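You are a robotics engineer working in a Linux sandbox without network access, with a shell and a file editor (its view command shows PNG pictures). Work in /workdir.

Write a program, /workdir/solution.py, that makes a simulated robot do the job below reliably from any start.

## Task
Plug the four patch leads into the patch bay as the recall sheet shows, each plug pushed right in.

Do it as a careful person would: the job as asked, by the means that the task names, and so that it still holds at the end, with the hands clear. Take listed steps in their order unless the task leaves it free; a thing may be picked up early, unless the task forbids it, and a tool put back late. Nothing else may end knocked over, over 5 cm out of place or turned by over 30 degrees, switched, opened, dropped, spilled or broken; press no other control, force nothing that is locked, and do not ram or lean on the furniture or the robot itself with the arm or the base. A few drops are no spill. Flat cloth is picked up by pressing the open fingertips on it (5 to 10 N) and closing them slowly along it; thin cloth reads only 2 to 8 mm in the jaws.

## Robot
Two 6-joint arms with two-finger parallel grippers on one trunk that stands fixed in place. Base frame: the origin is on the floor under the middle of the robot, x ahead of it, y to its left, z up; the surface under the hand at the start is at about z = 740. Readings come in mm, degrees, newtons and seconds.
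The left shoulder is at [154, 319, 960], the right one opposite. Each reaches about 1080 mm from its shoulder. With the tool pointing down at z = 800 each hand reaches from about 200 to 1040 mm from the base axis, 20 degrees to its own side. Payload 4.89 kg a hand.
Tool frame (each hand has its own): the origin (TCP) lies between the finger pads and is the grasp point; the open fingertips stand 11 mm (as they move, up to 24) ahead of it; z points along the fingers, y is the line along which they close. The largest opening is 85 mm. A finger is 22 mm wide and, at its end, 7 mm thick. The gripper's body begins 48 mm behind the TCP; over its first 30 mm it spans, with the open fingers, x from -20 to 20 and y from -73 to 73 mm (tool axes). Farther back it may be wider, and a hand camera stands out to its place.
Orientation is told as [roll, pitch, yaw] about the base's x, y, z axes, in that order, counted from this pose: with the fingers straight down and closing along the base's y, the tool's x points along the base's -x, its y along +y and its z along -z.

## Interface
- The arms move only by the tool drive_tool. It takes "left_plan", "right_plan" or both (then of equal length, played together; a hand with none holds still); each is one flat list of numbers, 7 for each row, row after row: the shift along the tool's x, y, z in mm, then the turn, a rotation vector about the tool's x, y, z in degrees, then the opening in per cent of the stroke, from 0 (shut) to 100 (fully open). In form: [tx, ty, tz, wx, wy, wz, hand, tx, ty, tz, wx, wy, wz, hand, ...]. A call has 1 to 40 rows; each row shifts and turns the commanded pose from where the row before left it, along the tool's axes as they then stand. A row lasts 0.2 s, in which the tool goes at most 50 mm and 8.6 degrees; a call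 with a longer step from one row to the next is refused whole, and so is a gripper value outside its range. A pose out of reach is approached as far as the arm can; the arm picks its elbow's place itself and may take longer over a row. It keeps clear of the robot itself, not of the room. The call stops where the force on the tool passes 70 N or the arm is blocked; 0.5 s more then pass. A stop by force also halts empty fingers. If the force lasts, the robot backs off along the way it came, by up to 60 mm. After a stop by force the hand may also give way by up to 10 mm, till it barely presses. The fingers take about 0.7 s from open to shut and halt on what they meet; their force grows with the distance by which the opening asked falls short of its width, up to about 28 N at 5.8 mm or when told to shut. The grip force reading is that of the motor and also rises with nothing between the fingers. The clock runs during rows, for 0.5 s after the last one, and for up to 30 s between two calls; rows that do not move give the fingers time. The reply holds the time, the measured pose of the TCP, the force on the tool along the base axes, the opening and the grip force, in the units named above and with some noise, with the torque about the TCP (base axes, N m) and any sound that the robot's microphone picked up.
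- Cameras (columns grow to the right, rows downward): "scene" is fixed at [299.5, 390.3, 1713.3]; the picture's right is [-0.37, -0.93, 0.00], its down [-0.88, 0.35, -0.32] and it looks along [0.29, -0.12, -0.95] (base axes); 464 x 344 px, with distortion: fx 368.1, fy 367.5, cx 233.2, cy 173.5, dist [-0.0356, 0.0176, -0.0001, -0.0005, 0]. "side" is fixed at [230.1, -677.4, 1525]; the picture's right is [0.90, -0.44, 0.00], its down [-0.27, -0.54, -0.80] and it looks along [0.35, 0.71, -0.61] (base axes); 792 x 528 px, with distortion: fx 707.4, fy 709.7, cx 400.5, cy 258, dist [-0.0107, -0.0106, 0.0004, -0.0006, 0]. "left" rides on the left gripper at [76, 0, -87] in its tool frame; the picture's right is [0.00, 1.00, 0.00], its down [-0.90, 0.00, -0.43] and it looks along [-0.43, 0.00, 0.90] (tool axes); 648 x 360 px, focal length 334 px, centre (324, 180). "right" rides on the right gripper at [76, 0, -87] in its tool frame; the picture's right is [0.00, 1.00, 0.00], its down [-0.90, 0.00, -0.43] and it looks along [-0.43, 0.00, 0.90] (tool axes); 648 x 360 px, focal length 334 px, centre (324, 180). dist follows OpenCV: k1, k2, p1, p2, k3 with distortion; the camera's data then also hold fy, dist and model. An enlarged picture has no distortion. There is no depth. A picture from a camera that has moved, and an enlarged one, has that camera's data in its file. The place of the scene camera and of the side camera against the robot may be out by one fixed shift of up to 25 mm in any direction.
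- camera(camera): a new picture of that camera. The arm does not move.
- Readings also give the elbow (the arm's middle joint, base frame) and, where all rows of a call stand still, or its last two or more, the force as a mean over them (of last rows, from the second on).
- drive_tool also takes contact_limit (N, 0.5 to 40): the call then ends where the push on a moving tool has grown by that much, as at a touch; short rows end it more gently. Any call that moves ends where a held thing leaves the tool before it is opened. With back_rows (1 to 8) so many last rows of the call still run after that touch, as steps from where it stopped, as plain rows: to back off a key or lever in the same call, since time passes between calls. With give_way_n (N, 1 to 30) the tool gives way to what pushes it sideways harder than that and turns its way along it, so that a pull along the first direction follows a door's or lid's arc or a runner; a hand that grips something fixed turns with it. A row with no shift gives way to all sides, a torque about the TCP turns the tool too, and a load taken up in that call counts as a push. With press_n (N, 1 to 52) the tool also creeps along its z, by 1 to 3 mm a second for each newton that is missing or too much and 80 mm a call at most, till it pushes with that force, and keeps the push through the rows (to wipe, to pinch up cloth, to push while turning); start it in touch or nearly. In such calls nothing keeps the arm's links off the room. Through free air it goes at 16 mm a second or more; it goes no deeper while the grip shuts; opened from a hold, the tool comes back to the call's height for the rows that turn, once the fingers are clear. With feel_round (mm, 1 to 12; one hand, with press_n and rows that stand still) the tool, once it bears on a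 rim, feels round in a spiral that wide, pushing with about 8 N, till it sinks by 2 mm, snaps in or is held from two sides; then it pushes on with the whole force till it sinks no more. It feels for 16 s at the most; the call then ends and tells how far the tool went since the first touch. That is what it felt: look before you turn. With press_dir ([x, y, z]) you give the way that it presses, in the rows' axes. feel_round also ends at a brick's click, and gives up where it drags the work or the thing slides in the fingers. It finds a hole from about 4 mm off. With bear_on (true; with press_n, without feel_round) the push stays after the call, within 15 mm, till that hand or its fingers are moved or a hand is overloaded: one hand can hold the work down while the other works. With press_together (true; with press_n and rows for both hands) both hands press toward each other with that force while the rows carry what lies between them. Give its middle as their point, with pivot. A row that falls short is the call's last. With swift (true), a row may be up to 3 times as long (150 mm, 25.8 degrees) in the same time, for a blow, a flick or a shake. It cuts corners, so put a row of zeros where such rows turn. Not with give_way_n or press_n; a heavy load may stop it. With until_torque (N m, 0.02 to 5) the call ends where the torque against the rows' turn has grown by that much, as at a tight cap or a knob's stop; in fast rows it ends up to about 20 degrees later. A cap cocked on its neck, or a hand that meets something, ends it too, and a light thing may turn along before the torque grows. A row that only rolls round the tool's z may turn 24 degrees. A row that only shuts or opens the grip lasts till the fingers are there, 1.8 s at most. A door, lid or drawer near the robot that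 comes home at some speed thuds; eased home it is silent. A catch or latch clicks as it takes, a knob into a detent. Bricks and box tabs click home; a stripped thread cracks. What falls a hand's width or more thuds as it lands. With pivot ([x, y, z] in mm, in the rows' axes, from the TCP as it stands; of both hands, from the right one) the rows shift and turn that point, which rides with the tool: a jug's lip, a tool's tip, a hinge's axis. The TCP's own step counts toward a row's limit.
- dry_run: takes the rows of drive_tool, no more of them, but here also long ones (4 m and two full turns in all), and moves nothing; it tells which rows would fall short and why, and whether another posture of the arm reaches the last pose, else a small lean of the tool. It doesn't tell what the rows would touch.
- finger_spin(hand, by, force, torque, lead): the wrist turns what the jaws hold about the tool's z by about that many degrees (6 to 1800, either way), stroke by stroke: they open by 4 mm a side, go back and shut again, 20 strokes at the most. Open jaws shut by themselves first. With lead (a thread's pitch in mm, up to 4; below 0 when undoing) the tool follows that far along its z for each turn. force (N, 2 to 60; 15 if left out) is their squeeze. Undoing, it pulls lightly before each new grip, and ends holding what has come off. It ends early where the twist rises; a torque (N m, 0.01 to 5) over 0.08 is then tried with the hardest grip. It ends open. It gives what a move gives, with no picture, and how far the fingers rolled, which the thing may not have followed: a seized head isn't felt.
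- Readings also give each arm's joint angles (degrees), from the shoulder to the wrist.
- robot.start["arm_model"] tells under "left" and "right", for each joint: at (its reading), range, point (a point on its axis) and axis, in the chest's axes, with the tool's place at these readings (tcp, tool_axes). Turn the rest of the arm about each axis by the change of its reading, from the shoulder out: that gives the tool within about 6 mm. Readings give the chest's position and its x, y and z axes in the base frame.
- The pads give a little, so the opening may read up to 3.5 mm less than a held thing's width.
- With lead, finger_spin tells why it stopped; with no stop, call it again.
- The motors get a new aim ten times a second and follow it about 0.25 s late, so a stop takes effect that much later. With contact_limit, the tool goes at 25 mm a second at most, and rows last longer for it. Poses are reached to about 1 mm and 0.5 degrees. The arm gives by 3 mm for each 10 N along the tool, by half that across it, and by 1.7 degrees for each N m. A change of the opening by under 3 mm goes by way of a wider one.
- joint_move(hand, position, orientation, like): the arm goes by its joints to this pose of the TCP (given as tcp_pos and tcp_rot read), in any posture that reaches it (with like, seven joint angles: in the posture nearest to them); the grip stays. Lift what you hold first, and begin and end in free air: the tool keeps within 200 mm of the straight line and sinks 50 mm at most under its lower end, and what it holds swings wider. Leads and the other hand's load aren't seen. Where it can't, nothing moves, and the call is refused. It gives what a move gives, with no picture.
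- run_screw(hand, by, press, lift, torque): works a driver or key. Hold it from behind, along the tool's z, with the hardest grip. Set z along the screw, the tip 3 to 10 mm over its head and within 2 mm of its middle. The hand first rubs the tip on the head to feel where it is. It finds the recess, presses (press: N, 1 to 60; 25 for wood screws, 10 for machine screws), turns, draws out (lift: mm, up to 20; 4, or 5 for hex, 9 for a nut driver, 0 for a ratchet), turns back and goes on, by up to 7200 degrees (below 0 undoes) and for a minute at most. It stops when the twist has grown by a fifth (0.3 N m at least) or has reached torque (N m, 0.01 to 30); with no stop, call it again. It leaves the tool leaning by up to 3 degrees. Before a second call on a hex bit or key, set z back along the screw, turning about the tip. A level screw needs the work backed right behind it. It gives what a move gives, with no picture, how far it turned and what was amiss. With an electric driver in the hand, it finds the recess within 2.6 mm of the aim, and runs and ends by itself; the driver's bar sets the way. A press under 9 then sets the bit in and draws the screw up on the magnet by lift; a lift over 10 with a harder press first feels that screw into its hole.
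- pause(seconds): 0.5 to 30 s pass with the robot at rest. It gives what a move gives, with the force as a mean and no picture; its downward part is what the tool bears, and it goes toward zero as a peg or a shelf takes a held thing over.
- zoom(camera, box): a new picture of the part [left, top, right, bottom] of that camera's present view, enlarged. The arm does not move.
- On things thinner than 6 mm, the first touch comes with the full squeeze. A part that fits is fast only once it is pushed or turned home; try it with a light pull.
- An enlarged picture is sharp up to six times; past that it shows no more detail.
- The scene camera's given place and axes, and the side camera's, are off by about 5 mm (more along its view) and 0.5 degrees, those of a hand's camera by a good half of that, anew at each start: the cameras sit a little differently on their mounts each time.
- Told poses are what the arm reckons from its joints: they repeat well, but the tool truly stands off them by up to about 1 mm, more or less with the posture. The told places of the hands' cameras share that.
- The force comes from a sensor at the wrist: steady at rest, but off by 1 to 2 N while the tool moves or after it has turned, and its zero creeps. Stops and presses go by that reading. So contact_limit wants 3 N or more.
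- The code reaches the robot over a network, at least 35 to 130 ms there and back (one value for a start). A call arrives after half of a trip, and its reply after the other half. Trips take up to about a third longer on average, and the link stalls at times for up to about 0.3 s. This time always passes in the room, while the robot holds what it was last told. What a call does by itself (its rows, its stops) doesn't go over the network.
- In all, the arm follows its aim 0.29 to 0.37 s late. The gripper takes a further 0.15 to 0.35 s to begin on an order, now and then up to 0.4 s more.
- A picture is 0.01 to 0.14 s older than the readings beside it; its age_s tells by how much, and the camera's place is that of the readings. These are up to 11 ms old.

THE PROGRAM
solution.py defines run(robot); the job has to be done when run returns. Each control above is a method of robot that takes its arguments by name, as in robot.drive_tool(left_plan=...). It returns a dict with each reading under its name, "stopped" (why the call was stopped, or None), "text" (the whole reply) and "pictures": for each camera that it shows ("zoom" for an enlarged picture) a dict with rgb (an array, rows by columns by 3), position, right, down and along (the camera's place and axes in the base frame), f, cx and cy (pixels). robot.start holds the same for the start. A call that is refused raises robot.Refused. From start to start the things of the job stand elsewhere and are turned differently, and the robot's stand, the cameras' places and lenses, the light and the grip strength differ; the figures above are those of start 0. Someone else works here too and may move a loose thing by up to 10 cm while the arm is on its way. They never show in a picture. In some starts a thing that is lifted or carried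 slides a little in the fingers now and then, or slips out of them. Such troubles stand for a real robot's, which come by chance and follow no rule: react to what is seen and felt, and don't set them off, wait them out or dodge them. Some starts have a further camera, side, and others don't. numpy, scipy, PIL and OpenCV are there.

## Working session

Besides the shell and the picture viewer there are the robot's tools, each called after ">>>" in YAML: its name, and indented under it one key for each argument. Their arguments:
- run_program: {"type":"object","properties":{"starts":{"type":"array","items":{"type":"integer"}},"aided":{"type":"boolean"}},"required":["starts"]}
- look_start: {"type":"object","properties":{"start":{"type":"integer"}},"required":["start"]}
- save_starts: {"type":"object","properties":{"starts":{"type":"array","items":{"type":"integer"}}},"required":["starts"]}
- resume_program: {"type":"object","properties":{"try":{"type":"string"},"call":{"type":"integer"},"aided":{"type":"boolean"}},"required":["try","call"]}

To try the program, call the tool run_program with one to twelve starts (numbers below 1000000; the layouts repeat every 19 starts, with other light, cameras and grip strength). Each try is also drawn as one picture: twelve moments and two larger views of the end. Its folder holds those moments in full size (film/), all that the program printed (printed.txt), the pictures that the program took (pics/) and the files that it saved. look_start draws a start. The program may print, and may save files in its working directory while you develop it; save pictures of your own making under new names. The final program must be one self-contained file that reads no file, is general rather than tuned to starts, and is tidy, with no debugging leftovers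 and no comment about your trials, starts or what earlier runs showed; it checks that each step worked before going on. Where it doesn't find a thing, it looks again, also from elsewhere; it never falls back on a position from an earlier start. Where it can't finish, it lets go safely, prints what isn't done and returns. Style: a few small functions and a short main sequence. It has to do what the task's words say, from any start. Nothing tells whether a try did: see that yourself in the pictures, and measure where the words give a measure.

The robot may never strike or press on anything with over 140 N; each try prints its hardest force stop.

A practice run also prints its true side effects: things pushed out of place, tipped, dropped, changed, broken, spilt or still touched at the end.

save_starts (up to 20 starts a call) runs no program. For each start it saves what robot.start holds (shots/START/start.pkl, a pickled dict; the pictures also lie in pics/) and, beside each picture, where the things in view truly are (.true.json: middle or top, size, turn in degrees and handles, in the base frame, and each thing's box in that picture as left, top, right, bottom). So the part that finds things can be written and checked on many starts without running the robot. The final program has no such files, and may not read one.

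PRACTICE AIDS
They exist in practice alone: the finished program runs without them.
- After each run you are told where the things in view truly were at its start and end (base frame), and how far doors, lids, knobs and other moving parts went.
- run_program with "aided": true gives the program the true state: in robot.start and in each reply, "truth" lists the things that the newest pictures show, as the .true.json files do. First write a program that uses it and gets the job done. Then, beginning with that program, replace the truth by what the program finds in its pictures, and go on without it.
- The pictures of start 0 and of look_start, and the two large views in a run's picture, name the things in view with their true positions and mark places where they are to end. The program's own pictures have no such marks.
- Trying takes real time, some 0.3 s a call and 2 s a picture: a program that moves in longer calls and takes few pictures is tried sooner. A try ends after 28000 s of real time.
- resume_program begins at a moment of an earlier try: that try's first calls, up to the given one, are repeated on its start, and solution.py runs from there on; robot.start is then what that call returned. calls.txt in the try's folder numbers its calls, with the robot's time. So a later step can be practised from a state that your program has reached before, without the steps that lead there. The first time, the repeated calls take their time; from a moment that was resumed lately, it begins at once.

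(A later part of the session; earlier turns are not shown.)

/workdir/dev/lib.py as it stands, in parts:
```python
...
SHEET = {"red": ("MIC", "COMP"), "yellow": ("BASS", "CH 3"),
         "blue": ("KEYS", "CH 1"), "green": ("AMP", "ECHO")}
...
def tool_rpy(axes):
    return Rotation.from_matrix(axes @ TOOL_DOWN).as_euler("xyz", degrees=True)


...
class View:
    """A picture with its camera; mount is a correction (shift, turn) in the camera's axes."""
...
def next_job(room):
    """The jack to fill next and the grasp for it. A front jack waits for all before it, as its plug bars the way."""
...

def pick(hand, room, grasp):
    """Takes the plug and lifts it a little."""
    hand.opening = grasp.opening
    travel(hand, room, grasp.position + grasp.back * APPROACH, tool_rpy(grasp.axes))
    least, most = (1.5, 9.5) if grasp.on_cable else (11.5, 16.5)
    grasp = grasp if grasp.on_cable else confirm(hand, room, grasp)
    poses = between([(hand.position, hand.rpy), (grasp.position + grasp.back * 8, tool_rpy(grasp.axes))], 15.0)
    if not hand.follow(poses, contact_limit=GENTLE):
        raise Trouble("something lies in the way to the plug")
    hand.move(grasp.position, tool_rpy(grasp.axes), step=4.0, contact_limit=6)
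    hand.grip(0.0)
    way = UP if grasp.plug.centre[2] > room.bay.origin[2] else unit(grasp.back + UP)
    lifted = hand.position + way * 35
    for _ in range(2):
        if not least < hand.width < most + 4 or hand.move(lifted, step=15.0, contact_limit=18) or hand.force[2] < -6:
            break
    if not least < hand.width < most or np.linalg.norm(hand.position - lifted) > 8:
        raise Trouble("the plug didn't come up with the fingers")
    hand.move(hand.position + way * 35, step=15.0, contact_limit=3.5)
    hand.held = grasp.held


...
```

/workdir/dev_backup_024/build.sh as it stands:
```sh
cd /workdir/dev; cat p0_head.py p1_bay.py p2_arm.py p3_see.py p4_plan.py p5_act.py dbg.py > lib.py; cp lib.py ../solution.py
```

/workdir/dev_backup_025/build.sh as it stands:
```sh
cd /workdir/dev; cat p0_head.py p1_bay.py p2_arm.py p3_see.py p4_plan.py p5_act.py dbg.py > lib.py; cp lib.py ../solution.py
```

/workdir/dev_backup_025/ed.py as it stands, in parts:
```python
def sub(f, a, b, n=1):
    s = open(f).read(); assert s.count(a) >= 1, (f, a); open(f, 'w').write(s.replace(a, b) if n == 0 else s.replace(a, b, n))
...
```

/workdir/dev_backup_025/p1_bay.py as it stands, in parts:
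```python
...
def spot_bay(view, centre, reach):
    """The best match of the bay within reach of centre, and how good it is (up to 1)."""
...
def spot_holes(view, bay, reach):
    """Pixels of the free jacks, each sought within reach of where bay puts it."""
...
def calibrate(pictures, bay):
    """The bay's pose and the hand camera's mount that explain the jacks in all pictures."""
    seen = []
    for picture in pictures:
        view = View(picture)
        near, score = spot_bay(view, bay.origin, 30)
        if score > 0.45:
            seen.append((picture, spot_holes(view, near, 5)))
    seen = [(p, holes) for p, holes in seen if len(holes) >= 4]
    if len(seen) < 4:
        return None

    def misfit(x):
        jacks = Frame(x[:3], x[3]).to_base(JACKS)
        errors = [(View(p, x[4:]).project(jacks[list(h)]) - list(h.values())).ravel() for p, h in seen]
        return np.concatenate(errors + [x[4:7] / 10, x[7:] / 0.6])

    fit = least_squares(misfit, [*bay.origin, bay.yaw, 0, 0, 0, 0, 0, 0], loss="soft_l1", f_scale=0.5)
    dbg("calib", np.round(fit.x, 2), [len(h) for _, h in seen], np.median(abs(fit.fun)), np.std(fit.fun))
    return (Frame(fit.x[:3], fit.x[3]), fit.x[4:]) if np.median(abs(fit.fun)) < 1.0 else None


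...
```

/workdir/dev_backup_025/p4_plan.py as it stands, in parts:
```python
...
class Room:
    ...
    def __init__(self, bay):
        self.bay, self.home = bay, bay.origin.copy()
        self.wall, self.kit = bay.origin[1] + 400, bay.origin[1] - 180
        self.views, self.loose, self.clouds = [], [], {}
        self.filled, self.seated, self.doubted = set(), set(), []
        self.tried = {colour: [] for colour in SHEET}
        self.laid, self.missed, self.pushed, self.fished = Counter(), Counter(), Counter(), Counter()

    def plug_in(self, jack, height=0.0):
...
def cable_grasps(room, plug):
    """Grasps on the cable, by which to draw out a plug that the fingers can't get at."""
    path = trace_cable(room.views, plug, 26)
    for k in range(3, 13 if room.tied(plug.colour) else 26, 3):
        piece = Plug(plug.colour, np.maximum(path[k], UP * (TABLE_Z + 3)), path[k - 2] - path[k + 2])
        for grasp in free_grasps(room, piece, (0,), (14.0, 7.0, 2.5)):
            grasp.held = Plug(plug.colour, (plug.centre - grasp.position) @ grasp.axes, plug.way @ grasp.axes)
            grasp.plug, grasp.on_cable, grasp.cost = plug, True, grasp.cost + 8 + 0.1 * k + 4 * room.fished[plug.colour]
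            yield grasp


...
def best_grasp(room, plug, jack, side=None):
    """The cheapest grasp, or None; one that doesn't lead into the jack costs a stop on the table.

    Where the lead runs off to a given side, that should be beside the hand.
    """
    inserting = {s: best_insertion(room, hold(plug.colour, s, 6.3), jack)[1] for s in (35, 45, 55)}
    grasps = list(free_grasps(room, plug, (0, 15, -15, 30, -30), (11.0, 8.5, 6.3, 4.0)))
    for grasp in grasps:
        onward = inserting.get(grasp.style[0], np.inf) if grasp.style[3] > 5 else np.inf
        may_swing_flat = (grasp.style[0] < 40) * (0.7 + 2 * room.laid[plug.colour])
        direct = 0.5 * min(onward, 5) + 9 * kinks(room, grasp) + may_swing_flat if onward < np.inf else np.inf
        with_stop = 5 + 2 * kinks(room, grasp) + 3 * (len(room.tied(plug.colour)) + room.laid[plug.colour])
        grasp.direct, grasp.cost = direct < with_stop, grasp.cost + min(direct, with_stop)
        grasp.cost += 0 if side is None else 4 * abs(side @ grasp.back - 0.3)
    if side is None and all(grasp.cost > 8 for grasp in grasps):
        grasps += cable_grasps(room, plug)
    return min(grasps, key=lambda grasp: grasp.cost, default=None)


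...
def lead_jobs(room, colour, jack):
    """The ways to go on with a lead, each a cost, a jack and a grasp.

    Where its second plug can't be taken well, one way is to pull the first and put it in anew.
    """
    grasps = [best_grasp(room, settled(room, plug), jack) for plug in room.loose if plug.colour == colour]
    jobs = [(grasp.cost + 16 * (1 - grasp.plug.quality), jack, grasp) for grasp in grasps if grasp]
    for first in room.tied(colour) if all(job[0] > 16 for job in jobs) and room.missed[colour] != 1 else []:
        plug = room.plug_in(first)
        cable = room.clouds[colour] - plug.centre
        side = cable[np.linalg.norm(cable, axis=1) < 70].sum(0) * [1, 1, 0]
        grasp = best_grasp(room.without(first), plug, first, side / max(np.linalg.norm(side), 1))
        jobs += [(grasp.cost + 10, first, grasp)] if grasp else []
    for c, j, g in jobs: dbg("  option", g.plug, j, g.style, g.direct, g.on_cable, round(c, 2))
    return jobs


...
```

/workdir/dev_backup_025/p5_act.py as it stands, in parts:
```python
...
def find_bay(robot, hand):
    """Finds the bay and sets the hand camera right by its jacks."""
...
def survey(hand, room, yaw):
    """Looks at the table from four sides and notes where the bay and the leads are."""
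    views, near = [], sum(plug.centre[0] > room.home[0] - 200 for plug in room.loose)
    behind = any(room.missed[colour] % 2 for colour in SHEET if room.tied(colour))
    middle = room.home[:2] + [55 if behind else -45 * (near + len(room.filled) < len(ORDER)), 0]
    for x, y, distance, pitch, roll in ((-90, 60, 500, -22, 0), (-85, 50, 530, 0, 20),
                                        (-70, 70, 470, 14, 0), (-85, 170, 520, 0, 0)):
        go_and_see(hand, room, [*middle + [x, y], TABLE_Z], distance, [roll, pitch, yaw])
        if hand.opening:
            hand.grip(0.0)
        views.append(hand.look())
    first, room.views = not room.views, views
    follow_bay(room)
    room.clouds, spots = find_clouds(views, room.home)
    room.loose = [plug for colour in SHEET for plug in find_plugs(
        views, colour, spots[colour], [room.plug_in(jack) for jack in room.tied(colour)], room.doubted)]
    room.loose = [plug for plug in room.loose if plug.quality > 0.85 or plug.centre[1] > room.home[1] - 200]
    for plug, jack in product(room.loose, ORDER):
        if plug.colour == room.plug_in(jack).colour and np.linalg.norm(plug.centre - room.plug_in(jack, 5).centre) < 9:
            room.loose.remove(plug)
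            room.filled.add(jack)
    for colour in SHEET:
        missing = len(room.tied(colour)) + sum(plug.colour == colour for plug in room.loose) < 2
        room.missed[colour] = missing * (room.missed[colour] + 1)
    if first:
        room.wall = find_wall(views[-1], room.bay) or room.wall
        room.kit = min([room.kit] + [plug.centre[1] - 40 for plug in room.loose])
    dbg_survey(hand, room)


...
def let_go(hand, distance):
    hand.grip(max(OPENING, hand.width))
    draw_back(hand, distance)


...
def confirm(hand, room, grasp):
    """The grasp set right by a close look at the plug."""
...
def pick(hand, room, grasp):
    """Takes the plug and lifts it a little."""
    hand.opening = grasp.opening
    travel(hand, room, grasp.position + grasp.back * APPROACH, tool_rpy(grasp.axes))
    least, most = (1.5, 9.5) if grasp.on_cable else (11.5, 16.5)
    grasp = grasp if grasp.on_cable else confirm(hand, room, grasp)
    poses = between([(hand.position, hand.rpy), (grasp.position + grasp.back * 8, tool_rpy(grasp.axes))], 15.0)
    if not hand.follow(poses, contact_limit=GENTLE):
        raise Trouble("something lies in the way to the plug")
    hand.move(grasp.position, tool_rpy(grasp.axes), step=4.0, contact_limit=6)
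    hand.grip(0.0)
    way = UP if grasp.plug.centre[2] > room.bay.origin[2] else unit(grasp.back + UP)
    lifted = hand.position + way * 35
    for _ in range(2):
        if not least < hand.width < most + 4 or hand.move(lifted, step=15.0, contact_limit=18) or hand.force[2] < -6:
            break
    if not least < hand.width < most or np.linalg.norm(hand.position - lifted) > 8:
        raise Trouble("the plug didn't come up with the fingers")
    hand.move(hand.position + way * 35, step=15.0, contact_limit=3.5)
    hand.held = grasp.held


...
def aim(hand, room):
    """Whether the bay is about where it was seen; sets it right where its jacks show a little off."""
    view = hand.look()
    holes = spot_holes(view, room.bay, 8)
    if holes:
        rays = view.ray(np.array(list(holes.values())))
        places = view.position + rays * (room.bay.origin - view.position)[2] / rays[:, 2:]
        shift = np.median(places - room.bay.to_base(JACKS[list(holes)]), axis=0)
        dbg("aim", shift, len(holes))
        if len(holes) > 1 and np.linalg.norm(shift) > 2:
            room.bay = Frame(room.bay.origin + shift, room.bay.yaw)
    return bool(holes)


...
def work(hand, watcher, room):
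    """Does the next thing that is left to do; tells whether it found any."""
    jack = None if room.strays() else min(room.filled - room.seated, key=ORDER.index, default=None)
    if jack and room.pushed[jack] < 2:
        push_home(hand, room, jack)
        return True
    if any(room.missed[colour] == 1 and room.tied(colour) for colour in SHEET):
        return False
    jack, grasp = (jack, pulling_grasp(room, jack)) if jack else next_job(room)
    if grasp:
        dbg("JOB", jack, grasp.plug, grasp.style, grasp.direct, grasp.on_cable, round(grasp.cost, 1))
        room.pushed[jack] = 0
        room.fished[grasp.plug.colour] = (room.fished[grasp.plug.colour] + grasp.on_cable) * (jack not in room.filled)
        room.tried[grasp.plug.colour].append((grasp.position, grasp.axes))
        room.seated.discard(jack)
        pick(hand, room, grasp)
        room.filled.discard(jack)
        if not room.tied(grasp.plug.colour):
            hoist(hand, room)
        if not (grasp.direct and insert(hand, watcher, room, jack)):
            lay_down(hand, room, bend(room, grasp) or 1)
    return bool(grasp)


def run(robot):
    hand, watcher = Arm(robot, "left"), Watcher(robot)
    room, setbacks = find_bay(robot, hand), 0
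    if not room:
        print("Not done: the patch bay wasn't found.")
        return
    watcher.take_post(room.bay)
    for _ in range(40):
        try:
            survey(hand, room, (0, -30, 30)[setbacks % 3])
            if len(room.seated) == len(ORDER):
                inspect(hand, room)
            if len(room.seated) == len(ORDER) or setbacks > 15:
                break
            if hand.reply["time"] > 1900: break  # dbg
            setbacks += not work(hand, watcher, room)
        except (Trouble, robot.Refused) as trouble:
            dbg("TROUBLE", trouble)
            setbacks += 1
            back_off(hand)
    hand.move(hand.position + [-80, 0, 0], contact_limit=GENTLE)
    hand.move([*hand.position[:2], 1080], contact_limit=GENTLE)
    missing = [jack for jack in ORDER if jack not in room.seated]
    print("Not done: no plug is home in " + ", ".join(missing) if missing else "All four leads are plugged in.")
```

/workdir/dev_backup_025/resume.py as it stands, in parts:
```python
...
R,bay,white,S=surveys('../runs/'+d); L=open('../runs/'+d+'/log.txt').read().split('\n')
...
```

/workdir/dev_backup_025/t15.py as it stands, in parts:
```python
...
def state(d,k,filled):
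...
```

```bash
cd /workdir/dev; cat ed.py; cat > e5.py <<'E'
from ed import *
sub('p1_bay.py','''    seen = []
    for picture in pictures:
        view = View(picture)
        near, score = spot_bay(view, bay.origin, 30)
        if score > 0.45:
            seen.append((picture, spot_holes(view, near, 5)))
    seen = [(p, holes) for p, holes in seen if len(holes) >= 4]
    if len(seen) < 4:
        return None
''','''    seen = [(p, spot_holes(View(p), spot_bay(View(p), bay.origin, 30)[0], 5)) for p in pictures]
    seen = [(p, holes) for p, holes in seen if len(holes) >= 5]
    if len(seen) < 3:
        return None
''')
sub('p4_plan.py','''        self.laid, self.missed, self.pushed, self.fished = Counter(), Counter(), Counter(), Counter()
''','''        self.laid, self.missed, self.pushed, self.fished, self.pulled = (Counter() for _ in range(5))
''')
sub('p4_plan.py','4 * room.fished[plug.colour]','8 * room.fished[plug.colour]')
sub('p4_plan.py','''    Where the lead runs off to a given side, that should be beside the hand.
''','''    Where the lead runs off to a given side, the hand should come from about there, to turn that side to the front.
''')
sub('p4_plan.py','4 * abs(side @ grasp.back - 0.3)','5 * abs(side @ grasp.back - 0.85)')
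sub('p4_plan.py','jobs += [(grasp.cost + 10, first, grasp)]','jobs += [(grasp.cost + 9 + 4 * room.pulled[colour], first, grasp)]')
sub('p5_act.py','''    grasp = grasp if grasp.on_cable else confirm(hand, room, grasp)
''','''    if not grasp.on_cable and grasp.plug.quality < 1:
        grasp = confirm(hand, room, grasp)
''')
sub('p5_act.py','''    return bool(holes)
''','''    return bool(holes) or len(room.filled) > 4
''')
sub('p5_act.py','''    room.filled.add(jack)
    let_go(hand, 110)
''','''    room.filled.add(jack)
    room.laid[hand.held.colour] = room.fished[hand.held.colour] = 0
    let_go(hand, 110)
''')
sub('p5_act.py','''        room.fished[grasp.plug.colour] = (room.fished[grasp.plug.colour] + grasp.on_cable) * (jack not in room.filled)
''','''        room.fished[grasp.plug.colour] += grasp.on_cable
        room.pulled[grasp.plug.colour] += jack in room.filled
''')
sub('p5_act.py','room, setbacks = find_bay(robot, hand), 0','room, stalls = find_bay(robot, hand), 0')
sub('p5_act.py','for _ in range(40):\n        try','for _ in range(50):\n        try')
sub('p5_act.py','[setbacks % 3]','[stalls % 3]')
sub('p5_act.py','or setbacks > 15','or stalls > 8')
sub('p5_act.py','setbacks += not work(hand, watcher, room)','stalls = 0 if work(hand, watcher, room) else stalls + 1')
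sub('p5_act.py','            setbacks += 1\n','            stalls += 1\n')
E
python3 e5.py; sed -i 's/setbacks/stalls/g; s/range(40):/range(50):/' resume.py; sh build.sh; cat t30.py
```

```text
def sub(f, a, b, n=1):
    s = open(f).read(); assert s.count(a) >= 1, (f, a); open(f, 'w').write(s.replace(a, b) if n == 0 else s.replace(a, b, n))
def tail(f, a, b):
    s = open(f).read(); open(f, 'w').write(s[:s.index(a)] + b)
def func(f, name, b):
    import re
    s = open(f).read(); m = re.search(r'^(def|class) ' + name + r'\b.*?(?=^\S|\Z)(?<=\n)', s, re.S | re.M)
    i = m.start(); n = re.search(r'\n\n\n(?=\S)|\Z', s[i:]); open(f, 'w').write(s[:i] + b.strip('\n') + (s[i + n.start():] or '\n'))
from t15 import *
for a in sys.argv[1:]:
    d,k=a.split(':'); room=state(d,int(k),None); t0=time.time()
    print('strays',room.strays(),{c:int((abs(room.bay.from_base(room.clouds[c]))<[40,90,8]).all(1).sum()) for c in SHEET})
    jack,g=next_job(room); print('->',jack,g and (g.position,tool_rpy(g.axes),g.style),round(time.time()-t0,1))
    if 'CH 3' in room.filled:
        g=best_grasp(room.without('AMP'),room.plug_in('AMP'),'AMP',np.array([-3.,0,0])); print('AMP repull',g and (g.style,g.direct,round(g.cost,1)))
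```

```bash
cd /workdir/dev; cat > e5.py <<'E'
from ed import *
sub('p5_act.py','if not grasp.on_cable and grasp.plug.quality < 1:','if not grasp.on_cable and jack not in room.filled:')
sub('p5_act.py','def pick(hand, room, grasp):','def pick(hand, room, grasp, jack):')
sub('p5_act.py','        pick(hand, room, grasp)\n','        pick(hand, room, grasp, jack)\n')
E
python3 e5.py; sh build.sh; cat t15.py | head -30; cat > t35.py <<'E'
from t15 import *
import lib
lib.dbg=lambda *a: print(*a) if 'option' in str(a[0]) else None
for a in sys.argv[1:]:
    d,k=a.split(':'); room=state(d,int(k),None); t0=time.time()
    for c in SHEET: room.fished[c]=2
    jack,g=next_job(room); print(a,'->',jack,g and (g.position,tool_rpy(g.axes),g.style,g.back),round(time.time()-t0,1))
E
python3 t35.py 026_start54:1 026_start54:3 026_start54:7 026_start45:20 026_start45:22 2>&1 | cut -c1-200
```

```text
from surv import *
import time,lib,sys
lib.dbg=lambda *a: print(*a)
def state(d,k,filled):
    R,bay,white,S=surveys('../runs/'+d); ns=S[k]
    L=[l for l in open('../runs/'+d+'/log.txt') if l.startswith('SURVEY')][k]
    room=Room(bay); room.white=white; room.wall=int(L.split()[2]); room.kit=int(L.split()[4]); room.views=[mkview(R[n-1],white) for n in ns]
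    if filled is None: filled=[j for j in ORDER if "'"+j+"'" in L]
    room.filled=set(filled); room.seated=set(filled)
    t0=time.time(); follow_bay(room); room.clouds,spots=find_clouds(room.views,room.home)
    room.loose=[plug for colour in SHEET for plug in find_plugs(room.views, colour, spots[colour], [room.plug_in(jack) for jack in room.tied(colour)], room.doubted)]
    print(filled,room.loose,round(time.time()-t0,1)); return room
if __name__=='__main__':
  for a in sys.argv[1:]:
    d,k,*last=a.split(':'); room=state(d,int(k),None); room.last=last[0] if last else None; t0=time.time()
    jack,g=next_job(room); print('->',jack,g and (g.position,tool_rpy(g.axes),g.style),round(time.time()-t0,1))
['KEYS'] [<red [578.4 387.3 746.6] [-97.  25.  -0.] q0.99>, <red [591.2 433.5 746.7] [-97.  25.   0.] q0.98>, <yellow [636.6 490.  747.4] [-97. -21. -10.] q0.93>, <yellow [625.8 536.7 747.1] [-98. -20
  option <blue [791.2 241.1 806.1] [  -0.   -0. -100.] q1.00> KEYS (55, 0, 8, 11.0) True False 9.5
026_start54:1 -> KEYS (array([779.5, 242.7, 821.4]), array([  0., -35.,  -8.]), (55, 0, 8, 11.0), array([-1. ,  0.1,  0. ])) 2.9
['KEYS'] [<red [590.9 433.9 745.6] [-97.  25.   1.] q0.99>, <red [578.5 387.6 745.6] [-97.  26.  -1.] q0.99>, <yellow [625.2 536.7 746.8] [-98. -20.  -9.] q0.92>, <yellow [636.6 490.1 747.2] [-97. -20
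  option <blue [707.3 180.6 757.5] [ 20. -93. -31.] q0.99> CH 1 (45, 0, 8, 14.0) False True 23.25
  option <blue [791.2 241.1 806.1] [  -0.   -0. -100.] q1.00> KEYS (45, 0, 25, 11.0) True False 8.96
026_start54:3 -> KEYS (array([778.7, 246.9, 821.3]), array([  0., -45., -25.]), (45, 0, 25, 11.0), array([-0.9,  0.4,  0. ])) 3.7
['KEYS', 'AMP'] [<red [578.2 387.5 746.3] [-97.  25.  -1.] q0.99>, <red [590.7 433.8 746.3] [-97.  25.   2.] q0.99>, <yellow [636.3 490.  747.2] [-97. -20.  -9.] q0.94>, <yellow [625.  536.6 747. ] [-
  option <blue [710.  197.2 758.8] [  6. -93. -35.] q0.91> CH 1 (45, 0, 8, 14.0) False True 24.82
  option <blue [791.2 241.1 806.1] [  -0.   -0. -100.] q1.00> KEYS (45, 0, 45, 11.0) True False 9.11
026_start54:7 -> KEYS (array([781.5, 250.8, 821.3]), array([ -0., -45., -45.]), (45, 0, 45, 11.0), array([-0.7,  0.7,  0. ])) 3.2
['KEYS', 'CH 1', 'AMP', 'BASS', 'CH 3', 'MIC'] [<red [817.1 342.5 747.9] [-25.  96. -11.] q0.99>, <green [831.3 159.4 769.1] [-74. -30. -60.] q1.00>] 2.3
  option <red [817.1 342.5 747.9] [-25.  96. -11.] q0.99> COMP (-30, 30, -8, 6.3) False False 11.55
026_start45:20 -> COMP (array([811.1, 342.4, 767.2]), array([  4.8, -39.4, -47.8]), (-30, 30, -8, 6.3), array([-0.2,  0.1,  1. ])) 1.3
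['KEYS', 'CH 1', 'AMP', 'BASS', 'CH 3', 'MIC'] [<red [833.3 357.4 748.4] [  7.  99. -12.] q0.99>, <green [831.4 159.4 768.8] [-74. -30. -60.] q0.99>] 2.4
  option <red [833.3 357.4 748.4] [  7.  99. -12.] q0.99> COMP (35, 30, -8, 6.3) True False 9.43
026_start45:22 -> COMP (array([833.3, 347.8, 769.7]), array([  3.7,  24.9, -61.9]), (35, 30, -8, 6.3), array([-0.1,  0.1,  1. ])) 1.4
```

```bash
cd /workdir/dev; cat > e5.py <<'E'
from ed import *
sub('p4_plan.py','''    Where the lead runs off to a given side, the hand should come from about there, to turn that side to the front.
''','''    A plug that is to go in anew is taken from the left or right, to twist its lead; best from the side where that runs.
''')
sub('p4_plan.py','5 * abs(side @ grasp.back - 0.85)','2 * (1 - side @ grasp.back) - 8 * min(grasp.back[0] + 0.4, 0)')
sub('p4_plan.py','grasp.cost + 9 + 4 * room.pulled','grasp.cost + 8 + 4 * room.pulled')
E
python3 e5.py; sh build.sh; python3 t35.py 026_start54:1 026_start54:3 026_start54:7 026_start71:2 2>&1 | grep -v '^\[' | cut -c1-200; grep -n 'side @' p4_plan.py
```

```text
  option <blue [791.2 241.1 806.1] [  -0.   -0. -100.] q1.00> KEYS (55, 0, 100, 11.0) True False 10.51
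026_start54:1 -> KEYS (array([793.2, 252.7, 821.4]), array([  -0.,  -35., -100.]), (55, 0, 100, 11.0), array([0.2, 1. , 0. ])) 2.4
  option <blue [707.3 180.6 757.5] [ 20. -93. -31.] q0.99> CH 1 (45, 0, 8, 14.0) False True 23.25
  option <blue [791.2 241.1 806.1] [  -0.   -0. -100.] q1.00> KEYS (45, 0, 100, 11.0) True False 9.54
026_start54:3 -> KEYS (array([793.6, 254.6, 821.3]), array([   0.,  -45., -100.]), (45, 0, 100, 11.0), array([0.2, 1. , 0. ])) 3.7
  option <blue [710.  197.2 758.8] [  6. -93. -35.] q0.91> CH 1 (45, 0, 8, 14.0) False True 24.82
  option <blue [791.2 241.1 806.1] [  -0.   -0. -100.] q1.00> KEYS (45, 0, 70, 11.0) True False 8.5
026_start54:7 -> KEYS (array([786.5, 254. , 821.3]), array([ -0., -45., -70.]), (45, 0, 70, 11.0), array([-0.3,  0.9,  0. ])) 3.7
  option <blue [807.4  85.7 801.1] [-80. -52. -31.] q0.91> CH 1 (-30, 0, 8, 8.5) False False 11.8
026_start71:2 -> CH 1 (array([800.4,  84.1, 817.5]), array([-11.3, -47.5,  39. ]), (-30, 0, 8, 8.5), array([-0.3, -0. ,  0.9])) 2.4
196:        grasp.cost += 0 if side is None else 2 * (1 - side @ grasp.back) - 8 * min(grasp.back[0] + 0.4, 0)
```

```bash
cd /workdir/runs; for d in 020_* 021_* 024_* 025_* 026_*; do echo $d $(stat -c %y $d/pics/000_left.png $d/log.txt $d/film.png 2>/dev/null | cut -c12-19) $(tail -1 $d/calls.txt | cut -c1-20); done
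```

```text
020_start1 00:00:00 04:53:55 00:00:00 254 677.5 s drive_to
020_start2 00:00:00 05:00:09 00:00:00 347 941.4 s drive_to
020_start4 00:00:00 04:55:58 00:00:00 279 755.0 s drive_to
020_start8 00:00:00 04:55:57 00:00:00 275 770.8 s drive_to
020_start9 00:00:00 04:59:55 00:00:00 344 917.5 s drive_to
021_start10 00:00:00 05:24:39 00:00:00 293 817.7 s drive_to
021_start12 00:00:00 05:20:47 00:00:00 246 658.0 s drive_to
021_start13 00:00:00 05:27:15 00:00:00 337 918.2 s drive_to
021_start15 00:00:00 05:24:06 00:00:00 291 773.3 s drive_to
021_start17 00:00:00 05:25:45 00:00:00 310 868.6 s drive_to
024_start24 00:00:00 07:56:04 00:00:00 676 1917.2 s drive_t
024_start26 00:00:00 07:43:20 00:00:00 518 1270.0 s drive_t
024_start33 00:00:00 07:42:00 00:00:00 453 1237.6 s drive_t
024_start35 00:00:00 07:41:13 00:00:00 507 1217.1 s drive_t
024_start37 00:00:00 07:32:40 00:00:00 332 888.0 s drive_to
024_start52 00:00:00 07:44:25 00:00:00 481 1284.2 s drive_t
025_start24 08:42:28 00:00:00 398 1136.6 s drive_t
026_start25 00:00:00 09:56:02 00:00:00 486 1198.5 s drive_t
026_start43 00:00:00 09:25:55 00:00:00 50 89.5 s camera
026_start45 00:00:00 10:18:13 00:00:00 666 1947.2 s drive_t
026_start54 00:00:00 10:08:13 00:00:00 699 1807.5 s drive_t
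026_start56 00:00:00 09:45:35 00:00:00 338 919.3 s drive_to
026_start71 00:00:00 09:51:46 00:00:00 440 1156.5 s drive_t
```

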